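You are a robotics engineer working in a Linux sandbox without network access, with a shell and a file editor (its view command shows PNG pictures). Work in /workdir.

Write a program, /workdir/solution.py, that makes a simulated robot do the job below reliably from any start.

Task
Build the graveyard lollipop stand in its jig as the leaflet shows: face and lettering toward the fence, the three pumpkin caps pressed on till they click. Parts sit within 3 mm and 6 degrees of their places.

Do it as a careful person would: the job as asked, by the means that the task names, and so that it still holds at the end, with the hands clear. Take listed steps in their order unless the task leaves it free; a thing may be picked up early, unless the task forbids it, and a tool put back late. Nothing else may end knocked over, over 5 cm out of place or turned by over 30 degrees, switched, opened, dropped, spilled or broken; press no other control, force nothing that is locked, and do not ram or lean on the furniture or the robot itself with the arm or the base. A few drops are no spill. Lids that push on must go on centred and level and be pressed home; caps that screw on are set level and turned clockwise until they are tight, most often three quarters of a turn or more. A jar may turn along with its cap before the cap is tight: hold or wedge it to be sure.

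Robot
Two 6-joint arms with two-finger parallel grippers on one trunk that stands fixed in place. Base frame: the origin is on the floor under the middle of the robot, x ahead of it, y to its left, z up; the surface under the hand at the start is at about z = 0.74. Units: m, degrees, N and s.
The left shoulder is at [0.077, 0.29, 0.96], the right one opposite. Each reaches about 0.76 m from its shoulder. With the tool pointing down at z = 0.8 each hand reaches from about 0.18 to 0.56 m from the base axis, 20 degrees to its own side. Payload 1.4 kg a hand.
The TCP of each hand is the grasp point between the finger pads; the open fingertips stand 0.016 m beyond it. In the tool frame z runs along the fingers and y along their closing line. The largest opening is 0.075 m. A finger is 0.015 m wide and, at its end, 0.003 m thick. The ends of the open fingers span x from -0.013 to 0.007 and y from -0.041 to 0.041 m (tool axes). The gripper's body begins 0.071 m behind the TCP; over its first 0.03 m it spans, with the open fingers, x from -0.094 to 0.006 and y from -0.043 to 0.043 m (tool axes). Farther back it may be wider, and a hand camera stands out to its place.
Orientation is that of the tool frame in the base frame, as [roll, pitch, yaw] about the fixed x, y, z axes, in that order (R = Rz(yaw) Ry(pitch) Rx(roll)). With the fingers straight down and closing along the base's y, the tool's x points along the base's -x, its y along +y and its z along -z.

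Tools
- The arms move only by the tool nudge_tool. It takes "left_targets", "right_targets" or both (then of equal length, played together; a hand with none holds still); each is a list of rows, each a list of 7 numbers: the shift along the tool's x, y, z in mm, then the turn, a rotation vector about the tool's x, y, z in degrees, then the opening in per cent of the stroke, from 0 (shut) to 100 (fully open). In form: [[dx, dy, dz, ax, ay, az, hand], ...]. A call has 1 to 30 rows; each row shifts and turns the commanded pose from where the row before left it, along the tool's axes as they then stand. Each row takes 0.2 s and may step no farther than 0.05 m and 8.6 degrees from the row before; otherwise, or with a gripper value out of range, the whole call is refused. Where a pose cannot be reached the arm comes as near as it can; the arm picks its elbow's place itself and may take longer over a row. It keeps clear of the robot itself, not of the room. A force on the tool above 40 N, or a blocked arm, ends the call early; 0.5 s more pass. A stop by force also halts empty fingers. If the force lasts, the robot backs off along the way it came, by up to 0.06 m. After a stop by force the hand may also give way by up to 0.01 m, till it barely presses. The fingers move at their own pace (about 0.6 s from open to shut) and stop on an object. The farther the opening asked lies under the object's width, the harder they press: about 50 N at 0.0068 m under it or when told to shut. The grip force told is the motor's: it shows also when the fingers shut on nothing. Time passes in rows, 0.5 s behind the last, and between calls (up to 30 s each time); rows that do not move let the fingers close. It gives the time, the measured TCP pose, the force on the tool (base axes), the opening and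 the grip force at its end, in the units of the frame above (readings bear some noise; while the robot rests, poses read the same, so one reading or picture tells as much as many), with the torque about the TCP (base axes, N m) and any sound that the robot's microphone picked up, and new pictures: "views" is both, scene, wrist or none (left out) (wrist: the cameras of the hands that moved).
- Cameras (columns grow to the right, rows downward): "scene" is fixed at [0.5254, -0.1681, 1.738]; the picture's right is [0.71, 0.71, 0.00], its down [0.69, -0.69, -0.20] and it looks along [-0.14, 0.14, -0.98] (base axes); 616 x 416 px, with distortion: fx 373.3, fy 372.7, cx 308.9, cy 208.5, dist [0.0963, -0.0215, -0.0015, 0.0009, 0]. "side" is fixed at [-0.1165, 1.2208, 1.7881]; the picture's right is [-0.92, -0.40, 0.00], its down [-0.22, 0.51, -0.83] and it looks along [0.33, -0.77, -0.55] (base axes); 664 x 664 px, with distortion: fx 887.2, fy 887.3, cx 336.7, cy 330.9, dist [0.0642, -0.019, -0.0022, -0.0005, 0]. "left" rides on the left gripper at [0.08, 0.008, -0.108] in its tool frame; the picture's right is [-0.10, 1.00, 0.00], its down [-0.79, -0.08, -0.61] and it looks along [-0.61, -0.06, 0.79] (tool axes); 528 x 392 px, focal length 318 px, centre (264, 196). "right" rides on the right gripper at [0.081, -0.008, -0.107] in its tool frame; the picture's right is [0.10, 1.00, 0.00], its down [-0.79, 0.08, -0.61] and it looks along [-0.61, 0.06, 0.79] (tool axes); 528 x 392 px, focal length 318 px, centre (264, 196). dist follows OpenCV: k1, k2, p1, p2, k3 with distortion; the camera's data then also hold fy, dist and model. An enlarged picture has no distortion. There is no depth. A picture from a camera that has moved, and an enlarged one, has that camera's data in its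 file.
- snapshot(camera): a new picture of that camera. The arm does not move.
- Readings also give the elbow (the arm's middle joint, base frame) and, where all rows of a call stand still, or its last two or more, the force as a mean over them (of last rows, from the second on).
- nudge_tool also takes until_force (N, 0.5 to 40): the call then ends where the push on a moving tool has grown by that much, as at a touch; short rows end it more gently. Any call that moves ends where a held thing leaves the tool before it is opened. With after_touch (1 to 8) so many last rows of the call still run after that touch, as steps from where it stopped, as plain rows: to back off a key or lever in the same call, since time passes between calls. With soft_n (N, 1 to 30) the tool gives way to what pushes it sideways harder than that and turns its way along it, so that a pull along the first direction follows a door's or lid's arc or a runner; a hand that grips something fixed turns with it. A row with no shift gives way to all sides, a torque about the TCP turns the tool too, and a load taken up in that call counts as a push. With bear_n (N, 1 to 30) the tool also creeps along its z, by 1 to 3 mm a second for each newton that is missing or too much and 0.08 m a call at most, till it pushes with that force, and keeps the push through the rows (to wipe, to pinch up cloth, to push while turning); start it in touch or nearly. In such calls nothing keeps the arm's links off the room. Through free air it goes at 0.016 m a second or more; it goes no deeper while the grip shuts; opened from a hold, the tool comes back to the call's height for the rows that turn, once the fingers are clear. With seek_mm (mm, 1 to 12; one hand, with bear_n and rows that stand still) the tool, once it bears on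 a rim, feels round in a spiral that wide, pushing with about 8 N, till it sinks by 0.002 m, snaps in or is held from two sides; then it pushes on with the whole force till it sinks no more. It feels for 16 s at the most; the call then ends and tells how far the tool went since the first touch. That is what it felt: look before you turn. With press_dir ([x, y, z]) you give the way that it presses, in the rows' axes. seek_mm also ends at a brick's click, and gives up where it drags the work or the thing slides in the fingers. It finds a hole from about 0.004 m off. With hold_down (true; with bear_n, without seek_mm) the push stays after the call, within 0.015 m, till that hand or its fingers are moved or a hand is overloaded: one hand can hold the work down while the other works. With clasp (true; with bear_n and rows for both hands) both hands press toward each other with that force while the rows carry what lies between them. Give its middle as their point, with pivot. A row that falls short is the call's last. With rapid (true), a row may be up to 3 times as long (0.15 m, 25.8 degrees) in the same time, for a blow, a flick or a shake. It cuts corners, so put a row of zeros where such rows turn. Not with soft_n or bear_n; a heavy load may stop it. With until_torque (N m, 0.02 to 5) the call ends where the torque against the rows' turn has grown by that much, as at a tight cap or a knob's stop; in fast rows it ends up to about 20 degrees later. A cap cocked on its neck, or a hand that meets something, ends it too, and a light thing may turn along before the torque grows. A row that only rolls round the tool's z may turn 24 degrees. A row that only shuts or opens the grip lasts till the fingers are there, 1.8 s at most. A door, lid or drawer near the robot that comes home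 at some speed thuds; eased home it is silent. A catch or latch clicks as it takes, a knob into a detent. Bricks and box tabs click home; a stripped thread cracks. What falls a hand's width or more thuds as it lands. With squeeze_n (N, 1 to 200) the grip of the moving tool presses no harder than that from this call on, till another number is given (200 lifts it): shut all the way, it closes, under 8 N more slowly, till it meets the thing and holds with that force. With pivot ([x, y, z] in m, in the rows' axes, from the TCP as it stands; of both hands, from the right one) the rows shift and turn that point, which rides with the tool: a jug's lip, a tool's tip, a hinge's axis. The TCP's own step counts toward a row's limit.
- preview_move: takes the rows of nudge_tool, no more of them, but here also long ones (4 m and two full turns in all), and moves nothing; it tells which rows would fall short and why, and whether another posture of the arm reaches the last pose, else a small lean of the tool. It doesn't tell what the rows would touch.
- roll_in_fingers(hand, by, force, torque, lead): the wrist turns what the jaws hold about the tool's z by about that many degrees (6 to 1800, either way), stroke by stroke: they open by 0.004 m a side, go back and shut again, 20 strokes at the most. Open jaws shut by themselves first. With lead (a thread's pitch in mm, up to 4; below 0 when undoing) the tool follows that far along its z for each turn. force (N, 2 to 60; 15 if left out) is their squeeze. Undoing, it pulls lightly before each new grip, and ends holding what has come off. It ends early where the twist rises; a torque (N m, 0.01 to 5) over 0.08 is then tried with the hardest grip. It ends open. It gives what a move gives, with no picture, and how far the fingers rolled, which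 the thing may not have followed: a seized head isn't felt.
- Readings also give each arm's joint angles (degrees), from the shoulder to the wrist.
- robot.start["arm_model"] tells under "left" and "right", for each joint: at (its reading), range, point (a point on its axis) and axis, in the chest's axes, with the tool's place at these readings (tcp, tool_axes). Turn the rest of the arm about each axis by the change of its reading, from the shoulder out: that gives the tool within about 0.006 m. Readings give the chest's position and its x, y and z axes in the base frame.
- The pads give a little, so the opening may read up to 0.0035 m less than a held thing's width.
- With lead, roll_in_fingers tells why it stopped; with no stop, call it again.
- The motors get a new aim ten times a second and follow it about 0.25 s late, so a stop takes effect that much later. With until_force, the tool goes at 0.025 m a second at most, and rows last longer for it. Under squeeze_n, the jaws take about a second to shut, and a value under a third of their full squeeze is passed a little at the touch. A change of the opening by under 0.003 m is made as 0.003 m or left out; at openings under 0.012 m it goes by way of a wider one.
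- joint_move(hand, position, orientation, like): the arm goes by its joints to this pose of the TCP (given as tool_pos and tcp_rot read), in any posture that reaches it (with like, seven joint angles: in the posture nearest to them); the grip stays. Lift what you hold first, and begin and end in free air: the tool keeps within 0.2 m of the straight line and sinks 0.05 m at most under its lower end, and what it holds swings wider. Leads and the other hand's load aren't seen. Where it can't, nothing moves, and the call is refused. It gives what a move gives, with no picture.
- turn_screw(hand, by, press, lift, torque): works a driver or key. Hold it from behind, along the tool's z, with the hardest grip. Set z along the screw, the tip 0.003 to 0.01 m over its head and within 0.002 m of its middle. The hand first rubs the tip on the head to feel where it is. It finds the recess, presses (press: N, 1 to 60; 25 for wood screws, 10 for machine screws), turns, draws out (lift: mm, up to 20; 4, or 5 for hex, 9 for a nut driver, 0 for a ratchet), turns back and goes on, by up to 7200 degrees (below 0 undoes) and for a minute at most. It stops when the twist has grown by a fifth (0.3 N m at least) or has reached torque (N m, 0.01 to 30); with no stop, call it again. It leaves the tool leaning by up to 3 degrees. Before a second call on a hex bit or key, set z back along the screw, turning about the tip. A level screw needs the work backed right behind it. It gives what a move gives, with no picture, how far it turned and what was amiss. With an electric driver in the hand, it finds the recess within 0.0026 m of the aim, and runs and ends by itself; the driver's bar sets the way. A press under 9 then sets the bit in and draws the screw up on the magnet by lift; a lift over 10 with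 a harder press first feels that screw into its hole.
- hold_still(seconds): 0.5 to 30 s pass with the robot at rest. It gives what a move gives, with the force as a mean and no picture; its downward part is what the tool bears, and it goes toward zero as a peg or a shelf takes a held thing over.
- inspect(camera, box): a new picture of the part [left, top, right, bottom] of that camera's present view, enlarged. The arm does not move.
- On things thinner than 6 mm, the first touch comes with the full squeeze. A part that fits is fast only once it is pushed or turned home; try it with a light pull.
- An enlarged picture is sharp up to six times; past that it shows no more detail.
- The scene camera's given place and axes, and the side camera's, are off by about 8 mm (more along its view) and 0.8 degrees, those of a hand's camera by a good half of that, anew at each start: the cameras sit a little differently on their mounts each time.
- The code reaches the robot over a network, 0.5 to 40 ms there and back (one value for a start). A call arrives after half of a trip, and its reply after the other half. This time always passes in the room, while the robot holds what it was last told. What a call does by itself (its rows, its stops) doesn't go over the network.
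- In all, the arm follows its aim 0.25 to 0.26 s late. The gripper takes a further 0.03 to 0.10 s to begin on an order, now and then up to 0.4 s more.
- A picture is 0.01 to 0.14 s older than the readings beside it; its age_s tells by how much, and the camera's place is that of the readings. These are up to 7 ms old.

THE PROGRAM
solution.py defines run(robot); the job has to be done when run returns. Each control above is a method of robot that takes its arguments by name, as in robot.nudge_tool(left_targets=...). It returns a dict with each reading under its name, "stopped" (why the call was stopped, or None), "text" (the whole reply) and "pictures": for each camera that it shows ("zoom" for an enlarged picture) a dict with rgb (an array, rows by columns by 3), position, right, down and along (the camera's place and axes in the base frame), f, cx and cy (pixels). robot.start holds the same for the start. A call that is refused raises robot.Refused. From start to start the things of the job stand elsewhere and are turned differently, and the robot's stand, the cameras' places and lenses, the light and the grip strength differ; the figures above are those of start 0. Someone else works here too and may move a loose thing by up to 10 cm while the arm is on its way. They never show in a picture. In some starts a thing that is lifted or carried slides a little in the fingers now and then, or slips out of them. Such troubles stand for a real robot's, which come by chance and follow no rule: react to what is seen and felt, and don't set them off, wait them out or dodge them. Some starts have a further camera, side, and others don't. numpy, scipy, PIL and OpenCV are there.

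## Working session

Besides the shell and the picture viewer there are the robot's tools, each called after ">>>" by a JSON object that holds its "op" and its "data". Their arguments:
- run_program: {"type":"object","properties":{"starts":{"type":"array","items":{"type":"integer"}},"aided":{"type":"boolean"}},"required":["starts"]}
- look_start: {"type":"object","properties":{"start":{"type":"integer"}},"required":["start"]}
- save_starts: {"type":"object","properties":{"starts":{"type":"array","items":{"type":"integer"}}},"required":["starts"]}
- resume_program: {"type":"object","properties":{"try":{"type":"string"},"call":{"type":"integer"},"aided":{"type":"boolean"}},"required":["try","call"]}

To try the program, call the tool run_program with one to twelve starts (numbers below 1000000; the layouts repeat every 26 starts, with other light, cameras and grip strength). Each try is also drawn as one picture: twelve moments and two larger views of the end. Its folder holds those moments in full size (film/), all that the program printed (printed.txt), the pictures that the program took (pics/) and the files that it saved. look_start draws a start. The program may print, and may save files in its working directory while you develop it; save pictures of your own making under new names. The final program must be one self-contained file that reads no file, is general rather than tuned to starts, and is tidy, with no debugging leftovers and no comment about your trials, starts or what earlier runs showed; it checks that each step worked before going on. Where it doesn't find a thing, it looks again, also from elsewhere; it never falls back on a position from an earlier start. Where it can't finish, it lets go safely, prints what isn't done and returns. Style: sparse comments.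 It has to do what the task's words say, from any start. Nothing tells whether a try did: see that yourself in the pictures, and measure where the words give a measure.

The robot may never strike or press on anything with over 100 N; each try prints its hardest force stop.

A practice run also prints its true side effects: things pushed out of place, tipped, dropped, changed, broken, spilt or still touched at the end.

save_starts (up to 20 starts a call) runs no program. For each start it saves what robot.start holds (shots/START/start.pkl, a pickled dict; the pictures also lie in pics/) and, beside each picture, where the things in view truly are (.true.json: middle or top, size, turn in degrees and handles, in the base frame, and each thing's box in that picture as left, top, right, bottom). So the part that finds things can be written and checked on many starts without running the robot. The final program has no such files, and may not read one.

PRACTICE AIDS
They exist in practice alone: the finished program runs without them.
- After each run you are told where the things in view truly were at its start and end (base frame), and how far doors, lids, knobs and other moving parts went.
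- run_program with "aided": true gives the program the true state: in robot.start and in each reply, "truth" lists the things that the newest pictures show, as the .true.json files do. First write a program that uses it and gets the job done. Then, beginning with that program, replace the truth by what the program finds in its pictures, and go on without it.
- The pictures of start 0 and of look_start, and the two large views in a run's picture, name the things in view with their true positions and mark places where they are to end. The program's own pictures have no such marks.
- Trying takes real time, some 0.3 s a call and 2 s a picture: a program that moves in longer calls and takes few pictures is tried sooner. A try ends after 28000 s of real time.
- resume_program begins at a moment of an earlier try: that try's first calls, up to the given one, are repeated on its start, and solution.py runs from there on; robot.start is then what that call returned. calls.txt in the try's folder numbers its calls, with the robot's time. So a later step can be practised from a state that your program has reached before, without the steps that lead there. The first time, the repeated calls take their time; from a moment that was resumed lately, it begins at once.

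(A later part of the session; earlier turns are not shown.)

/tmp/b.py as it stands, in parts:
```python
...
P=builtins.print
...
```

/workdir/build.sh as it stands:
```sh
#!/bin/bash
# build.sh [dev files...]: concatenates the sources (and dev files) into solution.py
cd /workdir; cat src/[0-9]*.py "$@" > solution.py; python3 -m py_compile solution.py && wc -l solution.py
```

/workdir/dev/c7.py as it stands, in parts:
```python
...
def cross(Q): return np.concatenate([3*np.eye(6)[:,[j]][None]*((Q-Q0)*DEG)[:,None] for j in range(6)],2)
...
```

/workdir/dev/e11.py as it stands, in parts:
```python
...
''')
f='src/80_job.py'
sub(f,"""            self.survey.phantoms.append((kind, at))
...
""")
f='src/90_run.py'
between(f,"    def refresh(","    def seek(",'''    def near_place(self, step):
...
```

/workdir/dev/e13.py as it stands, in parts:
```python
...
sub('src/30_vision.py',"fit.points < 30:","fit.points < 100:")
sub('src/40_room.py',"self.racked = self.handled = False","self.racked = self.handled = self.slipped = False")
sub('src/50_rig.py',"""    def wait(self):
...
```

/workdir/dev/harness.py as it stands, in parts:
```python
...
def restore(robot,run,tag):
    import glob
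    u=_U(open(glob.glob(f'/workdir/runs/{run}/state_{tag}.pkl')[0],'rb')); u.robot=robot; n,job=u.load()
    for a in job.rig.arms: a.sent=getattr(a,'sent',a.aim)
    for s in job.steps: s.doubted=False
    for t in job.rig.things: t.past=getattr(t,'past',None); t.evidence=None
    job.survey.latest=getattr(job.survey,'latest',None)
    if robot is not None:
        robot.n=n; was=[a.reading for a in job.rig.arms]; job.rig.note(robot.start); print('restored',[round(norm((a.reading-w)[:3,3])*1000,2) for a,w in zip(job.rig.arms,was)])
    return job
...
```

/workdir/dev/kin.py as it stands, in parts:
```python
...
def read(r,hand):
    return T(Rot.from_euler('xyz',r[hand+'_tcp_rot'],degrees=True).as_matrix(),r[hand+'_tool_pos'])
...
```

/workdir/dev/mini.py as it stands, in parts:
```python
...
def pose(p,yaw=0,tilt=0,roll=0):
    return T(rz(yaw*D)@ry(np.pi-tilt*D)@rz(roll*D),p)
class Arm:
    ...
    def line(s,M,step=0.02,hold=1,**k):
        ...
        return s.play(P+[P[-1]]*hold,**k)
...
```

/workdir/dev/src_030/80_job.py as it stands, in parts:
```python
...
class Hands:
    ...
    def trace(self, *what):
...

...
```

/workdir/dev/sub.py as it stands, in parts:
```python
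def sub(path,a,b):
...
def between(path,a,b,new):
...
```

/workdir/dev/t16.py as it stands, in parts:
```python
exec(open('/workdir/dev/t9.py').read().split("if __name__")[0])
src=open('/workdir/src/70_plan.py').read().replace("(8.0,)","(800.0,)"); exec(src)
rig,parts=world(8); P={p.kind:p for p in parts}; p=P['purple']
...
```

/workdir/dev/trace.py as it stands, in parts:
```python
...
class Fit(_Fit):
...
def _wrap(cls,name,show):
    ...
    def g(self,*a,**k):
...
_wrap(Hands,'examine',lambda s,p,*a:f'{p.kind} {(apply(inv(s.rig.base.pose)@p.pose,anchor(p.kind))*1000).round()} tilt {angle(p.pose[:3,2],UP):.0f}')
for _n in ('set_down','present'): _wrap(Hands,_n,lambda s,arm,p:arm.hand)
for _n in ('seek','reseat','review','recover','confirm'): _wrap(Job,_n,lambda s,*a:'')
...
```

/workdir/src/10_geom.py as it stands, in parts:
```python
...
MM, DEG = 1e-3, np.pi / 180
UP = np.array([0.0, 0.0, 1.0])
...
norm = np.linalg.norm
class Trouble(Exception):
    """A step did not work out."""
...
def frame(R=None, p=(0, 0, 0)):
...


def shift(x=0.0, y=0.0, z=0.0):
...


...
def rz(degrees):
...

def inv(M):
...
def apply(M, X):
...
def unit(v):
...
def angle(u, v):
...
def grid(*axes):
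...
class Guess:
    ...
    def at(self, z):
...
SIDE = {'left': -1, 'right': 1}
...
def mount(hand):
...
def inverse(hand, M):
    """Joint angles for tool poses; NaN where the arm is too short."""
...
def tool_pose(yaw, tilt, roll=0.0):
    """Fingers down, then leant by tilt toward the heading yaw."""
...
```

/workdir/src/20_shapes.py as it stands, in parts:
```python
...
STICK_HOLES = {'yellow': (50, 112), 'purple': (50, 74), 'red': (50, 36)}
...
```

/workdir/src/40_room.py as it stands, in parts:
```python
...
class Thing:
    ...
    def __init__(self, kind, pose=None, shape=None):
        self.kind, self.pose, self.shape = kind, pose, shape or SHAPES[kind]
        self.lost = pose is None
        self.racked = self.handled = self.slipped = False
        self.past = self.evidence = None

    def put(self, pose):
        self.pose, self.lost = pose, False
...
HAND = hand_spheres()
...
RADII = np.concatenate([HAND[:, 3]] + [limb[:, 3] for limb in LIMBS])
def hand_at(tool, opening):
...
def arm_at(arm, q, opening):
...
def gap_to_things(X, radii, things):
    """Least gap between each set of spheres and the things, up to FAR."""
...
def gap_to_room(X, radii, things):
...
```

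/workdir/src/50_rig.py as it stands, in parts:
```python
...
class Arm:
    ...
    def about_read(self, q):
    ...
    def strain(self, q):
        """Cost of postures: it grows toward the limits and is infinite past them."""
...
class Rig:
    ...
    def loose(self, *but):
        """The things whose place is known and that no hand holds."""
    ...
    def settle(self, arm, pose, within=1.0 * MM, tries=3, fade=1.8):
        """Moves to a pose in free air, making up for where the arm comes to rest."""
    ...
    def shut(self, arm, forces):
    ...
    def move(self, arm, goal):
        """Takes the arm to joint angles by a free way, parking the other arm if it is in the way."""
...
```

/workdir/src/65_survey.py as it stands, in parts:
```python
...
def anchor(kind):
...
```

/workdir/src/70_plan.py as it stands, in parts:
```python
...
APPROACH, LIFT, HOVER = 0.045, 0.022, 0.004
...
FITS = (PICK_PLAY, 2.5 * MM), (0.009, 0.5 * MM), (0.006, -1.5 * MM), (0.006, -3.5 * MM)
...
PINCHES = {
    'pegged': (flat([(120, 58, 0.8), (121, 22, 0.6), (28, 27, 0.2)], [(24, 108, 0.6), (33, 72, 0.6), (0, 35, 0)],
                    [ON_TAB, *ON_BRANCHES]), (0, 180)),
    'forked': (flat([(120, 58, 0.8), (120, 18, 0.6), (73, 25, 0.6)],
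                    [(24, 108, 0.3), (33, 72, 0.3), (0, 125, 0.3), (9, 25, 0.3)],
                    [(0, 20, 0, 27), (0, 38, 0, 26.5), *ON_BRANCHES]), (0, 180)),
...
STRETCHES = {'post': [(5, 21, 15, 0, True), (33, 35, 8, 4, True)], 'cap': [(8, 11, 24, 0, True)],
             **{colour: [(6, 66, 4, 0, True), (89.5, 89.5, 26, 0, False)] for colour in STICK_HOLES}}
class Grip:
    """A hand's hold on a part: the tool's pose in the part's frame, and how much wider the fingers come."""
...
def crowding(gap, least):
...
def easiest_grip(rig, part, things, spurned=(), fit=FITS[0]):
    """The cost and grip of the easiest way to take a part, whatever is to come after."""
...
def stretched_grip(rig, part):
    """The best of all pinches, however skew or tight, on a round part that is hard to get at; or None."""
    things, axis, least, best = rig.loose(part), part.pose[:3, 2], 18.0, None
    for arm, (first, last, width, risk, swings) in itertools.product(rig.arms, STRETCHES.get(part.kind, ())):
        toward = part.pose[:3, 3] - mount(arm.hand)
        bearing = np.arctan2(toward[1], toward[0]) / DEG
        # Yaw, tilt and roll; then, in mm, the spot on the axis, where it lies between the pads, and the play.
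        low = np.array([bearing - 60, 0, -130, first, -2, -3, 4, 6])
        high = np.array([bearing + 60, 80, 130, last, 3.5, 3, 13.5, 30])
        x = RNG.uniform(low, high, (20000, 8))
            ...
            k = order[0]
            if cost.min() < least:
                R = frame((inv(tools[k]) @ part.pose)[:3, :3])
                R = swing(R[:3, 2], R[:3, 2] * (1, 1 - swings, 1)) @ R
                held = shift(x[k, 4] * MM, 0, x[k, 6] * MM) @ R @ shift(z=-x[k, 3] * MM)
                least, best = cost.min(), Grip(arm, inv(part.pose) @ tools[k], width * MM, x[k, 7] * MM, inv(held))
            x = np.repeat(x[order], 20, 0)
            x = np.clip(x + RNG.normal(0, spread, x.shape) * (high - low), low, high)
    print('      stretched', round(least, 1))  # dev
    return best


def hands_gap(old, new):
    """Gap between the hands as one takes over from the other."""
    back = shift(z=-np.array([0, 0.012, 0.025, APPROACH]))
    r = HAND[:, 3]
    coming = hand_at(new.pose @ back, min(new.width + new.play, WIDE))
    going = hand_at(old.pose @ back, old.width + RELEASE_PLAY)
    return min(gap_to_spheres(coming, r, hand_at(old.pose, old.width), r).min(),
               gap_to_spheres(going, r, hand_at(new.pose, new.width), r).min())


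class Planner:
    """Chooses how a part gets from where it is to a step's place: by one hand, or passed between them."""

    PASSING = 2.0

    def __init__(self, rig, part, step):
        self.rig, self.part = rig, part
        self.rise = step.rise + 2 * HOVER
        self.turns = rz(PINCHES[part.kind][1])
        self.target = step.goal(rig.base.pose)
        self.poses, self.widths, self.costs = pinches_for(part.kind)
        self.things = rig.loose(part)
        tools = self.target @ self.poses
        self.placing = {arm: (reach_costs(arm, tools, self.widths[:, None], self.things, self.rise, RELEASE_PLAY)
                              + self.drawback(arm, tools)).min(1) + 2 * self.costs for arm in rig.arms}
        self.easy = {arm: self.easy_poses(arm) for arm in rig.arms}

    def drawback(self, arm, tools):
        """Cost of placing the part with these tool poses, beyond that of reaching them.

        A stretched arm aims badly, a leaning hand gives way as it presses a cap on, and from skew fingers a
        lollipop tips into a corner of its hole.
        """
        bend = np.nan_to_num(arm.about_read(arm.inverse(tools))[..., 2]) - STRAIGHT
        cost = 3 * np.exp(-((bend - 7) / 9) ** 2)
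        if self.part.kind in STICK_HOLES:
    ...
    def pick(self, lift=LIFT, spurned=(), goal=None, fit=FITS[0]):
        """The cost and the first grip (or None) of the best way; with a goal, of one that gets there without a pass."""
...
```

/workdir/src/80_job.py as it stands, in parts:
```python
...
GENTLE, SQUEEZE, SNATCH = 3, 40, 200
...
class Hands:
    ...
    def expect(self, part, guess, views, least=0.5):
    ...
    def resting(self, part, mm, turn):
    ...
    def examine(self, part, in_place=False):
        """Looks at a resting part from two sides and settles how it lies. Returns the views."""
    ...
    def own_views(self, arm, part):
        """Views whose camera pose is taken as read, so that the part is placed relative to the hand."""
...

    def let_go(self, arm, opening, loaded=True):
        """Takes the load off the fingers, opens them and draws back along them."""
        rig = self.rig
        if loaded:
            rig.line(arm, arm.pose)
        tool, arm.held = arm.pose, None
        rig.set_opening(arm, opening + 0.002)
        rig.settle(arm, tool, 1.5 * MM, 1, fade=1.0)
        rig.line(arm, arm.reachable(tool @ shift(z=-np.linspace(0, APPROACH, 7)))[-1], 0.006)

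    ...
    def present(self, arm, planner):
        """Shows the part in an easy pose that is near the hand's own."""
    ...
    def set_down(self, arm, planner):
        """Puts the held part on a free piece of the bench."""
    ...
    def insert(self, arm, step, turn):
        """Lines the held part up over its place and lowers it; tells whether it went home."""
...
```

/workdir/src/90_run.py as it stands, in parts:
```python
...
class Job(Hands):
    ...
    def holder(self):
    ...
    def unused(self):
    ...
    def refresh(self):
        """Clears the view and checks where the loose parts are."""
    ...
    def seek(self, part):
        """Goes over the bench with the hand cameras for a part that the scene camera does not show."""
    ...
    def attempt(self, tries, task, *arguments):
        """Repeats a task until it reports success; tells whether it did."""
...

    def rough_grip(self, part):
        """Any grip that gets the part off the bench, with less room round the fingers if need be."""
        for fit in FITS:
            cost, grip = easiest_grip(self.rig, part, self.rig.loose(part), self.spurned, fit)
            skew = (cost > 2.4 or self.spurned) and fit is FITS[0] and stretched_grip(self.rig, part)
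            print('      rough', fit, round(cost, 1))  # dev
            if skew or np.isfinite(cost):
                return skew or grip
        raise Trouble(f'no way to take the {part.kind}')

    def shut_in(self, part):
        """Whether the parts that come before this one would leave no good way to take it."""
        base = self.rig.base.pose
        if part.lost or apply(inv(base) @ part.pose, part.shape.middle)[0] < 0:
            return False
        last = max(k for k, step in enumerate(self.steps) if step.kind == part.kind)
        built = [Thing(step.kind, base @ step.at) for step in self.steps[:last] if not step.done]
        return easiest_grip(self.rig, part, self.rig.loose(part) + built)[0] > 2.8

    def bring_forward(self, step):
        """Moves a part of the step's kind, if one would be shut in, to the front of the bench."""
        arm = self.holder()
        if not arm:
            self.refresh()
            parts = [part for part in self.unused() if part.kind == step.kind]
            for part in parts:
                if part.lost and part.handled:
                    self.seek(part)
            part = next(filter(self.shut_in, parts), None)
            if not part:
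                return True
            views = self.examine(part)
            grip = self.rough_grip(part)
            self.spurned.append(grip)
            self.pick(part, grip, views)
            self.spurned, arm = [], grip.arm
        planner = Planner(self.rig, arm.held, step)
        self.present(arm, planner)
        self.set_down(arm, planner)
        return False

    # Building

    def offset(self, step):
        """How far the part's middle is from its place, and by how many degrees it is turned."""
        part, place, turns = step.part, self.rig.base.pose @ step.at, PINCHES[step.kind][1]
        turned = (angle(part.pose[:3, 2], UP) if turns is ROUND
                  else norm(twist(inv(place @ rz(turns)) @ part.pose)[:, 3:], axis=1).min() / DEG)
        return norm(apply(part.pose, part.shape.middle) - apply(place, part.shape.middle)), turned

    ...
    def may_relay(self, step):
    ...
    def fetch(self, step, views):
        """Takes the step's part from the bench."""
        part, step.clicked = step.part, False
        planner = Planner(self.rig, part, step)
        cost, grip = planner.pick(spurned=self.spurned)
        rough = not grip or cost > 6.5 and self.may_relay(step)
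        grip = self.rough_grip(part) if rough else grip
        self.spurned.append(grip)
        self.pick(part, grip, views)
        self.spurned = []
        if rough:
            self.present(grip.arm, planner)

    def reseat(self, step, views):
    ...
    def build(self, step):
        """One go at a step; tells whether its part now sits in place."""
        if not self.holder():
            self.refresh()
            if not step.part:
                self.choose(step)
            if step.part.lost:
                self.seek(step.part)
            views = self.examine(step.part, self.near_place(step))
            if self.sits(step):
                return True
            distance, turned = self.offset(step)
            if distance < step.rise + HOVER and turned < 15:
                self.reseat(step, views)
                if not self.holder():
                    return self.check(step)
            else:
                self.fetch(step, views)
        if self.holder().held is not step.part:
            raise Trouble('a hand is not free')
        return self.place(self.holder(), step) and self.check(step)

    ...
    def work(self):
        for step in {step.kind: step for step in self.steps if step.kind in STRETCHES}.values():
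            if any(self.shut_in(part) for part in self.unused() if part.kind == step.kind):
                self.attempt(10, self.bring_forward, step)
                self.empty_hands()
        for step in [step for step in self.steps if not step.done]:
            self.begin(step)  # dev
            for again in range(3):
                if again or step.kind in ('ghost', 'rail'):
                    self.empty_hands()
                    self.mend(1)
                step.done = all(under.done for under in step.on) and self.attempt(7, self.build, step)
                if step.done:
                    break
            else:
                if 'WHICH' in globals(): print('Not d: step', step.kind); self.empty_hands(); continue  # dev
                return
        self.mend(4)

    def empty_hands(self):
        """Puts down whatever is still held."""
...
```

```bash
cd /workdir && grep -n "def anchor" -A6 src/*.py | cut -c1-150; grep -n "def lollipop" -A8 src/20_shapes.py; grep -n "def shift" -A4 src/10_geom.py;  grep -n "def apply" -A6 src/10_geom.py; cat > /tmp/d.py <<'E'
exec(open('/tmp/b.py').read().split("if __name__")[0])
def test(rig,part):
    things=[t for t in rig.loose(part) if t.kind!='red']; ball=apply(part.pose,anchor(part.kind))
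    P('ball',(apply(inv(rig.base.pose),ball)*1000).round())
    yaw,tilt=grid(np.arange(-20,21,5),np.arange(30,80,2))
    for arm in rig.arms:
      side=-SIDE[arm.hand]
      for dr in (-30,-20,-10,0):
        tools=frame(None,ball)@tool_pose(side*yaw,tilt,side*90)@shift(-0.012,side*0.0045)@rz(side*dr)@shift(-0.006,side*0.0046,-0.009)
        way=shift(y=side*np.array([-0.008,0.02,0.05,0.08,0.11]))
        q=arm.inverse(way[:,None]@tools); ok=np.isfinite(arm.strain(q).max(0))
        if not ok.any(): continue
        X=arm_at(arm,q[:,ok],0.0); room=np.min([gap_to_room(x,RADII,things) for x in X],0); own=gap_to_things(X[0],RADII,[part])
        k=room.argmax(); P('  ',arm.hand,dr,'room',round(room[k]*1000,1),'own',round(own[k]*1000,1),'yaw',yaw[ok][k],'tilt',tilt[ok][k],'q',arm.about_read(q[0,ok][k]).round())
job=restore(None,'054_start528','w'); rig=job.rig
part=[p for p in job.survey.parts if p.kind=='purple'][0]
P0=part.pose.copy(); tip=frame(None,P0[:3,3])
for turn in (-28,-15,0,18):
    part.pose=tip@rz(turn)@inv(tip)@P0; test(rig,part)
job=restore(None,'054_start533','w'); rig=job.rig
part=[p for p in job.survey.parts if p.kind=='purple'][0]
P0=part.pose.copy(); tip=frame(None,P0[:3,3])
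for turn in (20,0,-35):
    part.pose=tip@rz(turn)@inv(tip)@P0; test(rig,part); stretched_grip(rig,part)
E
OMP_NUM_THREADS=1 python3 /tmp/d.py | cut -c1-150; grep -h -B0 -A2 "stretched" runs/05[01]_*/trace.txt 2>/dev/null | grep -v rough | head -60
```

```text
src/65_survey.py:43:def anchor(kind):
src/65_survey.py-44-    return np.array([0, 0, LOOKS[kind][1] * MM])
src/65_survey.py-45-
src/65_survey.py-46-
src/65_survey.py-47-def rested(kind, turn):
src/65_survey.py-48-    """The pose, so turned, in which a thing stands on the level zero with its anchor over the origin."""
src/65_survey.py-49-    pose = turn @ frame(None, -anchor(kind))
114:def lollipop(colour):
115-    ball = [(3.2, 75.3), (10.1, 79.5), (12.8, 85.7), (12.8, 93), (9.9, 100), (2.5, 103)]
116-    return Shape([('stick', lathe([(2, 0), (2, 67)], 16)), (colour, lathe([(5.7, 66.8), (2.6, 75.3)], 16)),
117-                  (colour, lathe(ball, 16))], rough=0.25)
118-
119-
120-SHAPES = {
121-    'base': Shape([('green', block((-70, 70), (-130, 130), (-26, 0)))],
122-                  [slot(*p) for p in SLOTS.values()] + [ring(*p, 0, 2.4, 12) for p in STICK_HOLES.values()]
44:def shift(x=0.0, y=0.0, z=0.0):
45-    return frame(None, np.stack(np.broadcast_arrays(x, y, z), -1))
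46-
47-
48-def spin(axis, degrees):
76:def apply(M, X):
77-    X = np.asarray(X, float)
78-    if X.ndim == 1:
79-        return M[..., :3, :3] @ X + M[..., :3, 3]
80-    return X @ np.swapaxes(M[..., :3, :3], -1, -2) + M[..., None, :3, 3]
81-
82-
ball [164.  49. -15.]
ball [148.  62. -15.]
   left -30 room -14.3 own 4.3 yaw -20 tilt 70 q [ 28.  91.  31. -14.  97. -56.]
   left -20 room -14.6 own 4.1 yaw -20 tilt 68 q [ 28.  94.  26.  -9.  97. -65.]
   left -10 room -17.2 own 3.6 yaw -20 tilt 68 q [ 29.  93.  29. -12.  97. -75.]
   left 0 room -15.9 own 3.2 yaw -20 tilt 66 q [ 29.  94.  27.  -8.  97. -85.]
ball [127.  71. -15.]
   left -30 room 3.6 own 3.2 yaw -20 tilt 58 q [ 28.  86.  31.   3.  96. -54.]
   left -20 room 3.5 own 2.9 yaw -20 tilt 56 q [ 28.  89.  25.   8.  96. -64.]
   left -10 room 1.1 own 2.3 yaw -20 tilt 56 q [ 29.  86.  33.   4.  96. -73.]
   left 0 room 2.4 own 1.7 yaw -20 tilt 54 q [ 29.  87.  32.   6.  96. -83.]
ball [ 99.  75. -15.]
   left -30 room 5.9 own -0.7 yaw -20 tilt 48 q [ 28.  87.  22.  22.  95. -53.]
   left -20 room 4.8 own -0.9 yaw -20 tilt 48 q [ 29.  82.  33.  15.  96. -62.]
   left -10 room 4.5 own -1.5 yaw -20 tilt 46 q [ 29.  84.  30.  19.  96. -72.]
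   left 0 room 1.5 own -1.2 yaw -15 tilt 46 q [ 30.  89.  21.  23. 100. -78.]
   right -30 room -8.2 own 6.7 yaw -20 tilt 66 q [ 36.  93.  23.  -2. 106. -54.]
   right -20 room -11.5 own 7.0 yaw -20 tilt 66 q [ 37.  94.  24.  -3. 107. -63.]
   right -10 room -14.1 own 7.3 yaw -20 tilt 66 q [ 37.  94.  26.  -5. 107. -73.]
   right 0 room -12.8 own 7.5 yaw -20 tilt 64 q [ 37.  94.  24.  -2. 107. -83.]
ball [162.  34. -15.]
   right -30 room -19.6 own 5.6 yaw -20 tilt 74 q [ 24.  97.  23. -14.  92. -62.]
   right -20 room -17.2 own 5.0 yaw -20 tilt 74 q [ 25.  98.  23. -15.  93. -72.]
   right -10 room -20.1 own 5.0 yaw -20 tilt 72 q [ 25.  99.  21. -12.  93. -81.]
   right 0 room -22.3 own 3.2 yaw -20 tilt 76 q [ 25. 100.  24. -20.  93. -92.]
ball [146.   8. -15.]
   right -30 room 0.6 own 5.6 yaw -20 tilt 60 q [ 23.  89.  28.   4.  90. -62.]
   right -20 room 0.5 own 5.9 yaw -20 tilt 58 q [ 23.  90.  25.   7.  90. -71.]
   right -10 room 1.1 own 6.2 yaw -20 tilt 56 q [ 23.  91.  23.  10.  91. -81.]
   right 0 room 2.4 own 6.3 yaw -20 tilt 54 q [ 23.  92.  22.  13.  91. -91.]
ball [100. -19. -15.]
   right -30 room 8.6 own 4.0 yaw -10 tilt 46 q [ 23.  84.  28.  23.  97. -54.]
   right -20 room 8.8 own 3.0 yaw -15 tilt 42 q [ 23.  85.  25.  29.  93. -67.]
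   right -10 room 8.5 own 2.2 yaw -15 tilt 40 q [ 23.  86.  22.  32.  93. -77.]
   right 0 room 5.5 own 3.0 yaw -5 tilt 44 q [ 25.  86.  26.  27. 102. -78.]
      stretched 2.3
  [158] pick left red w26 play 13 tilt 52 at [-3. -2. 89.]
--
      stretched 4.1
  [159] pick left post w15 play 30 tilt 67 at [-4.  1. 23.]
--
      stretched 3.9
  [218] pick left post w15 play 30 tilt 67 at [-3.  0. 22.]
--
      stretched 3.8
  [277] pick left post w15 play 30 tilt 67 at [-4.  0. 22.]
--
      stretched 1.7
  [1738] pick left post w15 play 22 tilt 42 at [-5. -1. 12.]
--
      stretched 6.9
  [258] pick left post w15 play 15 tilt 57 at [-7. -0.  5.]
--
      stretched 1.2
  [147] pick left yellow w26 play 26 tilt 34 at [-4. -2. 91.]
--
      stretched 0.4
  [257] pick left purple w26 play 30 tilt 52 at [-0. -0. 88.]
--
      stretched 4.1
  [156] pick left purple w4 play 11 tilt 59 at [-4. -2. 52.]
--
      stretched 2.7
  [262] pick left post w15 play 30 tilt 65 at [ 0.  0. 23.]
--
      stretched 0.2
  [149] pick left purple w26 play 29 tilt 44 at [ 1. -1. 89.]
--
      stretched 8.8
  [1998] pick left post w8 play 8 tilt 30 at [-4.  1. 34.]
--
      stretched 2.4
  [153] pick left purple w26 play 19 tilt 48 at [-3.  2. 90.]
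--
      stretched 1.2
  [161] pick right purple w26 play 25 tilt 45 at [-3. -1. 88.]
--
      stretched 1.0
  [156] pick left yellow w26 play 17 tilt 48 at [-0.  1. 93.]
--
      stretched 1.6
  [254] pick left purple w26 play 16 tilt 51 at [-4.  1. 89.]
```

```bash
cd /workdir && cat > /tmp/e.py <<'E'
exec(open('/tmp/b.py').read().split("if __name__")[0])
def test(rig,part):
    things=[t for t in rig.loose(part) if t.kind!='red']; ball=apply(part.pose,anchor(part.kind))
    P('ball',(apply(inv(rig.base.pose),ball)*1000).round())
    yaw,tilt,roll=grid(np.arange(-40,41,5),np.arange(30,80,2),np.arange(-110,111,10))
    arm=min(rig.arms,key=lambda a:norm(ball-mount(a.hand)))
    out=unit((ball-mount(arm.hand))*(1,1,0)); b=np.arctan2(out[1],out[0])/DEG
    for beyond in (-4,0,4,8,14,20):
        tools=frame(None,ball+out*beyond*MM+0.03*UP)@tool_pose(b+yaw,tilt,roll)@shift(z=-0.0145)
        q=arm.inverse(shift(z=-0.018)@tools); k=np.flatnonzero(np.isfinite(q).all(1)); tools=tools[k]
        if not len(k): continue
        H=hand_at(tools,0.0)-ball; rr=(HAND[:,3]+0.013)**2-(H[...,:2]**2).sum(-1)
        drop=np.where(rr>0,H[...,2]-np.sqrt(np.abs(rr)),1).min(1)
        tools=shift(z=-drop)@tools
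        q=arm.inverse(tools); ok=np.isfinite(arm.strain(q))
        if not ok.any(): continue
        X=arm_at(arm,q[ok],0.0); room=gap_to_room(X,RADII,things)
        j=room.argmax(); i=k[ok][j]; P('  ',arm.hand,beyond,'room',round(room[j]*1000,1),'tipz',round(30-drop[ok][j]*1000,1),'yaw',yaw[i],'tilt',tilt[i],'roll',roll[i],'q',arm.about_read(q[ok][j]).round())
job=restore(None,'054_start528','w'); rig=job.rig
part=[p for p in job.survey.parts if p.kind=='purple'][0]
P0=part.pose.copy(); tip=frame(None,P0[:3,3])
for turn in (-28,-15,0):
    part.pose=tip@rz(turn)@inv(tip)@P0; test(rig,part)
job=restore(None,'054_start533','w'); rig=job.rig
part=[p for p in job.survey.parts if p.kind=='purple'][0]
P0=part.pose.copy(); tip=frame(None,P0[:3,3])
for turn in (20,0):
    part.pose=tip@rz(turn)@inv(tip)@P0; test(rig,part)
E
OMP_NUM_THREADS=1 python3 /tmp/e.py | cut -c1-150; ls runs/053_start533/pics | grep png | sed -n 25,100p | tr '\n' ' '
```

```text
ball [164.  49. -15.]
   left -4 room 5.6 tipz 17.7 yaw -15 tilt 68 roll 40 q [ 21.  89.  29.  -7.  74. -45.]
   left 0 room 3.5 tipz 18.6 yaw -15 tilt 70 roll 40 q [ 21.  91.  27.  -9.  74. -44.]
   left 4 room 1.4 tipz 17.2 yaw -20 tilt 70 roll 60 q [ 20.  94.  24.  -8.  69. -66.]
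   left 8 room -3.1 tipz 17.4 yaw -15 tilt 76 roll 50 q [ 21.  94.  28. -20.  74. -52.]
ball [148.  62. -15.]
   left -4 room 19.9 tipz 15.1 yaw 15 tilt 50 roll -90 q [ 21.  88.  22.  18. 100. 101.]
   left 0 room 19.0 tipz 18.2 yaw -15 tilt 60 roll 40 q [ 21.  88.  25.   7.  76. -46.]
   left 4 room 15.8 tipz 18.2 yaw -15 tilt 62 roll 40 q [ 21.  87.  27.   2.  75. -46.]
   left 8 room 11.4 tipz 17.0 yaw -10 tilt 64 roll 40 q [ 22.  87.  30.  -2.  80. -43.]
   left 14 room 6.4 tipz 15.1 yaw -10 tilt 66 roll 40 q [ 22.  91.  23.  -2.  80. -42.]
   left 20 room -0.5 tipz 12.3 yaw -20 tilt 68 roll 60 q [ 20.  93.  24.  -6.  69. -67.]
ball [127.  71. -15.]
   left -4 room 25.0 tipz 15.8 yaw -30 tilt 48 roll 70 q [ 19.  83.  28.  24.  65. -92.]
   left 0 room 25.0 tipz 16.4 yaw -25 tilt 48 roll 70 q [ 20.  84.  27.  23.  70. -87.]
   left 4 room 25.0 tipz 16.7 yaw -20 tilt 50 roll 60 q [ 21.  86.  22.  21.  73. -72.]
   left 8 room 25.0 tipz 14.3 yaw 15 tilt 46 roll -90 q [ 21.  87.  23.  24.  99. 102.]
   left 14 room 17.7 tipz 13.8 yaw -15 tilt 58 roll 40 q [ 21.  83.  34.   4.  76. -47.]
   left 20 room 12.0 tipz 11.3 yaw -15 tilt 60 roll 40 q [ 21.  85.  32.   2.  76. -46.]
ball [162.  34. -15.]
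   right -4 room 13.5 tipz 15.2 yaw -20 tilt 54 roll 90 q [ 20.  91.  21.  17. 104.  99.]
   right 0 room 11.7 tipz 16.2 yaw 20 tilt 58 roll -80 q [ 18.  91.  23.  11.  70. -95.]
   right 4 room 8.7 tipz 17.8 yaw 15 tilt 64 roll -50 q [ 18.  92.  21.   4.  73. -60.]
   right 8 room 6.4 tipz 15.0 yaw 20 tilt 64 roll -70 q [ 17.  93.  22.   3.  68. -83.]
   right 14 room 2.6 tipz 15.4 yaw 20 tilt 72 roll -50 q [ 16.  96.  21.  -7.  66. -60.]
   right 20 room -3.2 tipz 15.6 yaw 20 tilt 78 roll -60 q [ 17.  99.  21. -17.  66. -68.]
ball [146.   8. -15.]
   right -4 room 25.0 tipz 15.1 yaw -25 tilt 46 roll 90 q [ 19.  87.  23.  28. 106. 106.]
   right 0 room 24.8 tipz 16.0 yaw -20 tilt 48 roll 80 q [ 18.  88.  21.  26. 102.  91.]
   right 4 room 23.7 tipz 15.6 yaw -20 tilt 48 roll 90 q [ 18.  88.  23.  24. 102. 101.]
   right 8 room 19.4 tipz 16.3 yaw 15 tilt 56 roll -50 q [ 17.  88.  23.  15.  75. -62.]
   right 14 room 13.4 tipz 13.5 yaw 15 tilt 58 roll -50 q [ 17.  90.  21.  12.  74. -61.]
   right 20 room 7.9 tipz 8.8 yaw 20 tilt 56 roll -80 q [ 16.  91.  21.  14.  70. -95.]
1014_zoom.png 1020_scene.png 1021_zoom.png 1022_zoom.png 1023_zoom.png 1024_zoom.png 1025_zoom.png 1031_right.png 1032_zoom.png 1038_right.png 1039_zoom.png 1045_scene.png 1046_zoom.png 1047_zoom.png 1048_zoom.png 1049_zoom.png 1050_zoom.png 1056_right.png 1057_zoom.png 105_right.png 1063_right.png 1064_zoom.png 1074_left.png 1075_zoom.png 1077_right.png 1078_zoom.png 1079_zoom.png 1080_zoom.png 1081_zoom.png 1082_zoom.png 1088_scene.png 1089_zoom.png 1090_zoom.png 1091_zoom.png 1092_zoom.png 1093_zoom.png 1099_right.png 1100_zoom.png 1106_right.png 1107_zoom.png 110_right.png 1113_scene.png 1114_zoom.png 1115_zoom.png 1116_zoom.png 1117_zoom.png 1118_zoom.png 1124_right.png 1125_zoom.png 1131_right.png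 1132_zoom.png 1138_scene.png 1139_zoom.png 1140_zoom.png 1141_zoom.png 1142_zoom.png 1143_zoom.png 1149_right.png 114_right.png 1150_zoom.png 1156_right.png 1157_zoom.png 1163_scene.png 1164_zoom.png 1165_zoom.png 1166_zoom.png 1167_zoom.png 1168_zoom.png 1174_right.png 1175_zoom.png 1181_right.png 1182_zoom.png 1188_scene.png 1189_zoom.png 1190_zoom.png 1191_zoom.png 
```

```bash
cd /workdir && cat dev/sub.py; ls dev | tr '\n' ' '; cat dev/off.py; grep -ln "restore(" dev/*.py; sed -n '/def update/,/^    def [a-t]/p' src/65_survey.py
```

```text
def sub(path,a,b):
    path='/workdir/src/'+path if '/' not in path else path
    s=open(path).read(); assert a in s,(path,a); open(path,'w').write(s.replace(a,b))
def between(path,a,b,new):
    path='/workdir/src/'+path if '/' not in path else path
    s=open(path).read(); i=s.index(a); j=s.index(b,i) if b else len(s); open(path,'w').write(s[:i]+new+s[j:])
aid.py aim.py body.py brief.sh c1.py c10.py c11.py c12.py c13.py c14.py c15.py c16.py c17.py c18.py c19.py c2.py c20.py c21.py c22.py c23.py c24.py c25.py c26.py c27.py c28.py c29.py c3.py c30.py c31.py c32.py c33.py c4.py c5.py c6.py c7.py c8.py c9.py cal0.py cal1.py cal2.py cal_s0.py drop_hands.pkl drop_poses.pkl drop_poses2.pkl drops.pkl drops.py e10.py e11.py e12.py e13.py e5.py e6.py e7.py e8.py e9.py early.py edges.py exp1.py exp2.py exp3.py exp4.py exp5.py final_052.py harness.py holders_0.pkl holders_1.pkl holders_10.pkl holders_11.pkl holders_13.pkl holders_14.pkl holders_2.pkl holders_3.pkl holders_4.pkl holders_5.pkl holders_6.pkl holders_7.pkl holders_8.pkl kin.py lag.py layouts.pkl leans.py lib.py log.py lolly.py measure.py mini.py mont.py moved.py off.py offs.py pics.py rect.py rel.py rep.py resume.py resume.txt shorts.py show.sh sight_030_start2.pkl sight_030_start4.pkl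 sightings.pkl slips.py slips2.py solution_027.py solution_030.py solution_032.py src_030 src_032 src_035 src_036 src_038 src_050 src_051 src_052 sub.py sv.py synth.pkl t1.py t10.py t11.py t12.py t13.py t14.py t15.py t16.py t17.py t2.py t3.py t4.py t5.py t6.py t7.py t8.py t9.py trace.py trials.py import sys,os,time,builtins; sys.path.insert(0,'/workdir/dev'); os.chdir('/tmp')
exec(open('/workdir/solution.py').read())
P=builtins.print
np.set_printoptions(precision=1,suppress=True,linewidth=200)
def gaps(rig,arm,q,opening=None):
    X,r=arm.spheres(q[None],opening)
    return {t.kind+str(k):round(gap_to_things(X,r,[t])[0]*1000,1) for k,t in enumerate(rig.loose()) if gap_to_things(X,r,[t])[0]<0.02}
dev/c1.py
dev/c13.py
dev/c15.py
dev/c18.py
dev/c2.py
dev/c3.py
dev/c33.py
dev/c4.py
dev/drops.py
dev/harness.py
dev/moved.py
dev/resume.py
dev/solution_027.py
dev/solution_030.py
dev/solution_032.py
    def update(self, view, wanted):
        """Checks the holders and the wanted parts, and searches for those that are not where they were."""
        for thing in [*self.holders.values(), *wanted]:
            self.confirm(thing, view)
        racked = [part for part in wanted if part.racked]
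        self.holders['rack'].lost |= bool(racked) and all(part.lost for part in racked)
        for holder in self.holders.values():
            if holder.lost:
                self.find_holder(holder, view)
                for part in racked:
                    self.confirm(part, view)
        for part in sorted(wanted, key=lambda part: -part.shape.radius):
            if part.lost and part.past:
                self.find_fallen(part, view)
            if part.lost:
                self.find(part, view)
        view.colours.clear()
```

```bash
cd /workdir && cat dev/resume.py dev/resume.txt; cat > /tmp/p.py <<'E'
import sys; sys.path.insert(0,'dev')
from sub import *
sub('70_plan.py','''    """The best of all pinches, however skew or tight, on a round part that is hard to get at; or None."""''',
'''    """The cost and grip (or None) of the best pinch, however skew or tight, on a round part that is hard to get at."""''')
sub('70_plan.py','''    print('      stretched', round(least, 1))  # dev
    return best

''','''    print('      stretched', round(least, 1))  # dev
    return least if best else np.inf, best


def nearing_stroke(rig, part):
    """The arm, and the tool's poses, for shut fingers to bring the ball of a far lollipop nearer; or None.

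    They sweep it toward their arm's side or, if they cannot get down beside it, roll it under their tips.
    """
    things, axis, ball = rig.loose(part), part.pose[:3, 2], apply(part.pose, anchor(part.kind))
    across, least, best = unit(np.cross(axis, UP)) * -np.sign(axis[1]), np.inf, None
    turns = tool_pose(*grid(np.arange(-60, 61, 5), np.arange(30, 80, 2), np.arange(-100, 101, 10)))
    for arm in rig.arms:
        aside = np.array([-0.1, -SIDE[arm.hand], 0])
        # The way, its length, the direction of the push, how far beyond the TCP the ball lies, and the cost.
        strokes = [(aside, length, aside - 0.75 * UP, 0.008, 3 - 20 * length - aside @ axis) for length in (0.1, 0.05)]
        strokes += [(across + 0.1 * UP, 0.04 - 2 * depth, -UP, depth, 4 + 150 * depth) for depth in (-0.006, 0, 0.006)]
        for way, length, push, depth, cost in strokes:
            track = ball + np.linspace(0.005, length if cost < 3 else 0.012, 10)[:, None, None] * way
            tools = frame(None, ball) @ turns @ shift(z=-depth)
            tools = tools[tools[:, :3, 0] @ push > 0.9 if push @ way > 0 else tools[:, :3, 2] @ way < -0.55]
            back = unit(np.cross(tools[:, :3, 2], np.cross(tools[:, :3, 2], push)))
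            tools = frame(None, 0.035 * back) @ tools
            for _ in range(3):
                tools = frame(None, -back * gap_to_things(hand_at(tools, 0.0), HAND[:, 3], [part])[:, None]) @ tools
            clear, first = frame(None, 0.007 * back) @ tools, frame(None, -0.002 * back) @ tools
            poses = np.array([shift(z=0.015) @ clear, clear, first, frame(None, length * way) @ first])
            q = arm.inverse(np.concatenate([poses, [frame(None, length / 2 * way) @ first, shift(0.002) @ clear]]))
            strain = arm.strain(q).max(0)
            keep = np.flatnonzero(np.isfinite(strain))
            if len(keep) and gap_to_things(track, np.array([0.011]), things).min() > 0:
                room = np.min([gap_to_room(each, RADII, things) for each in arm_at(arm, q[:, keep], 0.0)], 0)
                costs = cost + strain[keep] + crowding(room, -1 * MM)
                print('      stroke', arm.hand, way.round(1), length, depth, costs.min().round(1), (room[costs.argmin()] / MM).round(1), arm.about_read(q[2, keep[costs.argmin()]]).round())  # dev
                if costs.min() < least:
                    least, best = costs.min(), (arm, poses[:, keep[costs.argmin()]])
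    return best

''')
E
python3 /tmp/p.py; ./build.sh dev/trace.py dev/early.py dev/harness.py; cat > /tmp/f.py <<'E'
import sys; sys.path.insert(0,'/workdir/dev')
exec(open('/workdir/dev/rep.py').read())
print=P
def test(rig,part):
    P('ball',(apply(inv(rig.base.pose)@part.pose,anchor(part.kind))*1000).round()); t=time.time()
    r=nearing_stroke(rig,part)
    if r: P(r[0].hand,round(time.time()-t,1),'ball in tool',apply(inv(r[1][2])@part.pose,anchor(part.kind))*1000,'tilt',angle(r[1][2][:3,2],-UP))
job=restore(None,'054_start528','w'); rig=job.rig
[p for p in job.survey.parts if p.kind=='red'][0].lost=True
part=[p for p in job.survey.parts if p.kind=='purple'][0]
P0=part.pose.copy(); tip=frame(None,P0[:3,3])
for turn in (-28,-15,0,18):
    part.pose=tip@rz(turn)@inv(tip)@P0; test(rig,part)
job=restore(None,'054_start533','w'); rig=job.rig
part=[p for p in job.survey.parts if p.kind=='purple'][0]
P0=part.pose.copy(); tip=frame(None,P0[:3,3])
for turn in (20,0,-35):
    part.pose=tip@rz(turn)@inv(tip)@P0; test(rig,part)
E
OMP_NUM_THREADS=1 python3 /tmp/f.py
```

```text
def prepare(robot, steps):
    run,tag,stop=open('/workdir/dev/resume.txt').read().split()
    job=restore(robot,run,tag); steps[:]=job.steps; begin=job.begin
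    def b(step):
        if job.steps.index(step)>=int(stop): raise Trouble('stop')
        begin(step)
    Job.begin=lambda s,step:b(step)
    return job
028_start3 0 3
3081 solution.py
ball [164.  49. -15.]
      stroke left [-0.1  1.   0. ] 0.1 0.008 inf -11.6 [ 19.  99.  22. -19.  59. -65.]
      stroke left [-0.1  1.   0. ] 0.05 0.008 inf -12.2 [ 19.  99.  22. -19.  59. -65.]
ball [148.  62. -15.]
      stroke left [-0.1  1.   0. ] 0.1 0.008 1.6 1.9 [ 21.  87.  33.  -7.  72. -46.]
      stroke left [-0.1  1.   0. ] 0.05 0.008 2.6 1.9 [ 21.  87.  33.  -7.  72. -46.]
      stroke left [-0.9  0.5  0.1] 0.052000000000000005 -0.006 inf -15.4 [ 19.  95.  29. -18.  59. -88.]
      stroke left [-0.9  0.5  0.1] 0.04 0 inf -15.7 [ 17.  94.  31. -17.  53. -90.]
      stroke left [-0.9  0.5  0.1] 0.028 0.006 inf -16.8 [ 15.  96.  28. -17.  46. -92.]
      stroke right [-0.1 -1.   0. ] 0.1 0.008 inf -24.2 [ 27.  99.  22. -18.  79. -73.]
      stroke right [-0.1 -1.   0. ] 0.05 0.008 inf -24.2 [ 27.  99.  22. -18.  79. -73.]
left 22.5 ball in tool [17.941 -1.359  8.   ] tilt 65.99999999999999
ball [127.  71. -15.]
      stroke left [-0.1  1.   0. ] 0.1 0.008 0.3 11.1 [ 20.  80.  41.  -1.  68. -51.]
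      stroke left [-0.1  1.   0. ] 0.05 0.008 1.3 11.1 [ 20.  80.  41.  -1.  68. -51.]
      stroke left [-1.   0.3  0.1] 0.052000000000000005 -0.006 5.3 0.6 [ 22.  85.  35.  -4.  78. -54.]
      stroke left [-1.   0.3  0.1] 0.04 0 5.0 2.9 [ 22.  82.  41.  -7.  78. -55.]
      stroke left [-1.   0.3  0.1] 0.028 0.006 5.3 7.8 [ 22.  81.  42.  -4.  78. -55.]
      stroke right [-0.1 -1.   0. ] 0.1 0.008 inf -45.1 [ 31.  94.  28. -21. 102.  -8.]
      stroke right [-0.1 -1.   0. ] 0.05 0.008 inf -45.1 [ 31.  94.  28. -21. 102.  -8.]
      stroke right [-1.   0.3  0.1] 0.04 0 inf -25.2 [ 31.  99.  24. -18. 121.  98.]
      stroke right [-1.   0.3  0.1] 0.028 0.006 inf -23.6 [ 32.  97.  25. -16. 127.  90.]
left 30.9 ball in tool [18.248 -2.727  8.   ] tilt 60.00000000000001
ball [ 99.  75. -15.]
      stroke left [-0.1  1.   0. ] 0.1 0.008 0.3 8.3 [ 18.  75.  51.   5.  55. -85.]
      stroke left [-0.1  1.   0. ] 0.05 0.008 1.3 8.3 [ 18.  75.  51.   5.  55. -85.]
left 18.6 ball in tool [ 14.035 -11.765   8.   ] tilt 56.0
ball [162.  34. -15.]
      stroke right [-0.1 -1.   0. ] 0.1 0.008 inf -33.1 [ 23.  96.  26. -19.  96. -31.]
      stroke right [-0.1 -1.   0. ] 0.05 0.008 inf -33.1 [ 23.  96.  26. -19.  96. -31.]
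      stroke right [-0.4 -0.9  0.1] 0.04 0 inf -23.6 [  21.  102.   23.  -22.   85. -104.]
      stroke right [-0.4 -0.9  0.1] 0.028 0.006 inf -12.9 [ 16.  96.  26. -11.  89.  87.]
ball [146.   8. -15.]
      stroke right [-0.1 -1.   0. ] 0.1 0.008 1.2 6.2 [ 16.  85.  33.   4.  68. -65.]
      stroke right [-0.1 -1.   0. ] 0.05 0.008 2.2 6.2 [ 16.  85.  33.   4.  68. -65.]
      stroke right [-0.7 -0.7  0.1] 0.052000000000000005 -0.006 inf -17.4 [ 18.  90.  31.   2. 108. 109.]
      stroke right [-0.7 -0.7  0.1] 0.04 0 6.1 1.2 [ 16.  89.  29.   1.  66. -64.]
      stroke right [-0.7 -0.7  0.1] 0.028 0.006 6.1 3.9 [ 17.  86.  34.   6. 102.  97.]
right 27.7 ball in tool [17.309  4.698  8.   ] tilt 60.00000000000001
ball [100. -19. -15.]
      stroke right [-0.1 -1.   0. ] 0.05 0.008 1.3 8.8 [ 11.  74.  50.  13.  50. -97.]
right 33.3 ball in tool [13.915 11.738  8.   ] tilt 54.0
```

```bash
cd /workdir && cat > /tmp/p.py <<'E'
import sys; sys.path.insert(0,'dev')
from sub import *
between('70_plan.py','def nearing_stroke','def hands_gap','''def sweeping_way(rig, part):
    """Where shut fingers go beside a lollipop's ball, and the shift that sweeps it toward their arm's side; or None."""
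    things, ball, least, best = rig.loose(part), apply(part.pose, anchor(part.kind)), np.inf, None
    yaw, tilt = grid(np.arange(-32, 21, 4), np.arange(20, 76, 2))
    for arm, length in itertools.product(rig.arms, (0.11, 0.08, 0.05)):
        side = -SIDE[arm.hand]
        way = shift(y=side * np.linspace(-0.006, length, 8))
        if gap_to_things(apply(way[1:], ball)[:, None], np.array([0.02]), [t for t in things if t.kind in PINCHES]).min() < 0:
            continue
        tools = frame(None, ball) @ tool_pose(side * yaw, tilt, side * 65) @ shift(-0.019, side * 0.003, -0.009)
        q = arm.inverse(np.concatenate([way, shift(0.002, 0, [0, LIFT]) @ way[0]])[:, None] @ tools)
        cost = arm.strain(q).max(0) + (yaw / 20) ** 2 - 15 * length - 2 * side * part.pose[1, 2]
        keep = np.flatnonzero(np.isfinite(cost))
        room = np.min([gap_to_room(X, RADII, things) for X in arm_at(arm, q[:, keep], 0.0)], 0)
        cost[keep] += crowding(room, -2 * MM)
        if cost.min() < least:
            print('      sweep', arm.hand, length, cost.min().round(1), (room[cost[keep].argmin()] / MM).round(1), yaw[cost.argmin()], tilt[cost.argmin()])  # dev
            least, best = cost.min(), (Grip(arm, inv(part.pose) @ way[0] @ tools[cost.argmin()], 0.0), way[-1])
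    return best


''')
sub('80_job.py','''    def let_go(self, arm, opening, loaded=True):''','''    def sweep(self, part, grip, way, views):
        """Comes down beside a part with shut fingers and shoves it along the bench."""
        rig, arm = self.rig, grip.arm
        rig.shut(arm, (GENTLE,))
        rig.move(arm, arm.inverse(shift(z=LIFT) @ part.pose @ grip.pose))
        self.expect(part, self.resting(part, 2, 2), views + self.own_views(arm, part))
        tool = part.pose @ grip.pose
        rig.settle(arm, tool, 1.5 * MM, 2, fade=1.2)
        self.own_views(arm, part); self.trace('beside', 0, arm.pose, tool, arm)  # dev
        rig.line(arm, way @ tool, 0.004, fade=0.2)
        self.own_views(arm, part); self.trace('swept', 0, arm.pose, way @ tool, arm)  # dev
        rig.line(arm, shift(z=LIFT) @ way @ tool @ shift(-0.01), 0.004)
        part.put(way @ part.pose)

    def let_go(self, arm, opening, loaded=True):''')
between('90_run.py','    def rough_grip','    def shut_in','''    def wrest(self, part, views):
        """Takes a part by any grip that gets it off the bench; or sweeps it nearer, if it is a lollipop that is far."""
        for fit in FITS:
            cost, grip = easiest_grip(self.rig, part, self.rig.loose(part), self.spurned, fit)
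            print('      rough', fit, round(cost, 1))  # dev
            if (cost > 2.4 or self.spurned) and fit is FITS[0]:
                risk, skew = stretched_grip(self.rig, part)
                far = part.kind in STICK_HOLES and self.distance(part) > 0.66 and risk > 3.2 + 2 * part.sweeps
                way = far and sweeping_way(self.rig, part)
                if way:
                    part.sweeps += 1
                    return self.sweep(part, *way, views)
                cost, grip = (risk, skew) if skew else (cost, grip)
            if np.isfinite(cost):
                return self.try_grip(part, grip, views)
        raise Trouble(f'no way to take the {part.kind}')

    def try_grip(self, part, grip, views):
        self.spurned.append(grip)
        self.pick(part, grip, views)
        self.spurned = []

    def distance(self, part):
        """How far the part is from the nearer arm's mount."""
        return min(norm(apply(part.pose, anchor(part.kind)) - mount(hand)) for hand in SIDE)

''')
between('90_run.py','    def bring_forward','    # Building','''    def bring_forward(self, step):
        """Moves a part of the step's kind, if one would be shut in, to the front of the bench."""
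        if not self.holder():
            self.refresh()
            parts = [part for part in self.unused() if part.kind == step.kind]
            for part in parts:
                if part.lost and (part.handled or part.sweeps):
                    self.seek(part)
            part = next(filter(self.shut_in, parts), None)
            if not part:
                return True
            self.wrest(part, self.examine(part))
        arm = self.holder()
        if arm:
            planner = Planner(self.rig, arm.held, step)
            self.present(arm, planner)
            self.set_down(arm, planner)
        return False

''')
sub('90_run.py','''        rough = not grip or cost > 6.5 and self.may_relay(step)
        grip = self.rough_grip(part) if rough else grip
        self.spurned.append(grip)
        self.pick(part, grip, views)
        self.spurned = []
        if rough:
            self.present(grip.arm, planner)
''','''        if grip and not (cost > 6.5 and self.may_relay(step)):
            return self.try_grip(part, grip, views)
        self.wrest(part, views)
        if self.holder():
            self.present(self.holder(), planner)
''')
sub('90_run.py','''                self.fetch(step, views)
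''','''                self.fetch(step, views)
                if not self.holder():
                    return False
''')
sub('90_run.py','''        for step in {step.kind: step for step in self.steps if step.kind in STRETCHES}.values():
            if any(self.shut_in(part) for part in self.unused() if part.kind == step.kind):
                self.attempt(10, self.bring_forward, step)
                self.empty_hands()
''','''        behind = [part for part in self.unused() if part.kind in STRETCHES and self.shut_in(part)]
        for kind in dict.fromkeys(part.kind for part in sorted(behind, key=self.distance)):
            self.attempt(12, self.bring_forward, [step for step in self.steps if step.kind == kind][-1])
            self.empty_hands()
''')
sub('40_room.py','''        self.past = self.evidence = None
''','''        self.past = self.evidence = None
        self.sweeps = 0
''')
sub('/workdir/dev/harness.py',"t.evidence=None","t.evidence=None; t.sweeps=getattr(t,'sweeps',0)")
sub('/workdir/dev/trace.py',"for _n in ('set_down','present')","_wrap(Hands,'sweep',lambda s,part,g,w,v:f'{g.arm.hand} {part.kind} {w[1,3]:.2f}')\nfor _n in ('set_down','present')")
E
python3 /tmp/p.py; ./build.sh dev/trace.py dev/early.py dev/harness.py; sed -i 's/r=nearing_stroke(rig,part)/r=sweeping_way(rig,part); P(round(time.time()-t,1),round(job.distance(part),3)); r=None/' /tmp/f.py; OMP_NUM_THREADS=1 python3 /tmp/f.py
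```

```text
3096 solution.py
ball [164.  49. -15.]
0.1 0.787
ball [148.  62. -15.]
0.2 0.768
ball [127.  71. -15.]
      sweep left 0.11 -1.4 1.6 -20 58
0.5 0.746
ball [ 99.  75. -15.]
      sweep left 0.11 -2.6 2.8 -8 56
0.9 0.72
ball [162.  34. -15.]
0.2 0.773
ball [146.   8. -15.]
      sweep right 0.11 -0.2 1.5 -24 58
0.3 0.75
ball [100. -19. -15.]
      sweep right 0.11 -3.0 4.9 -4 52
1.0 0.7
```

```bash
cd /workdir && sed -i 's/self.distance(part) > 0.66/self.distance(part) > 0.68/' src/90_run.py && ./build.sh dev/trace.py dev/early.py dev/harness.py
```

```text
3096 solution.py
```

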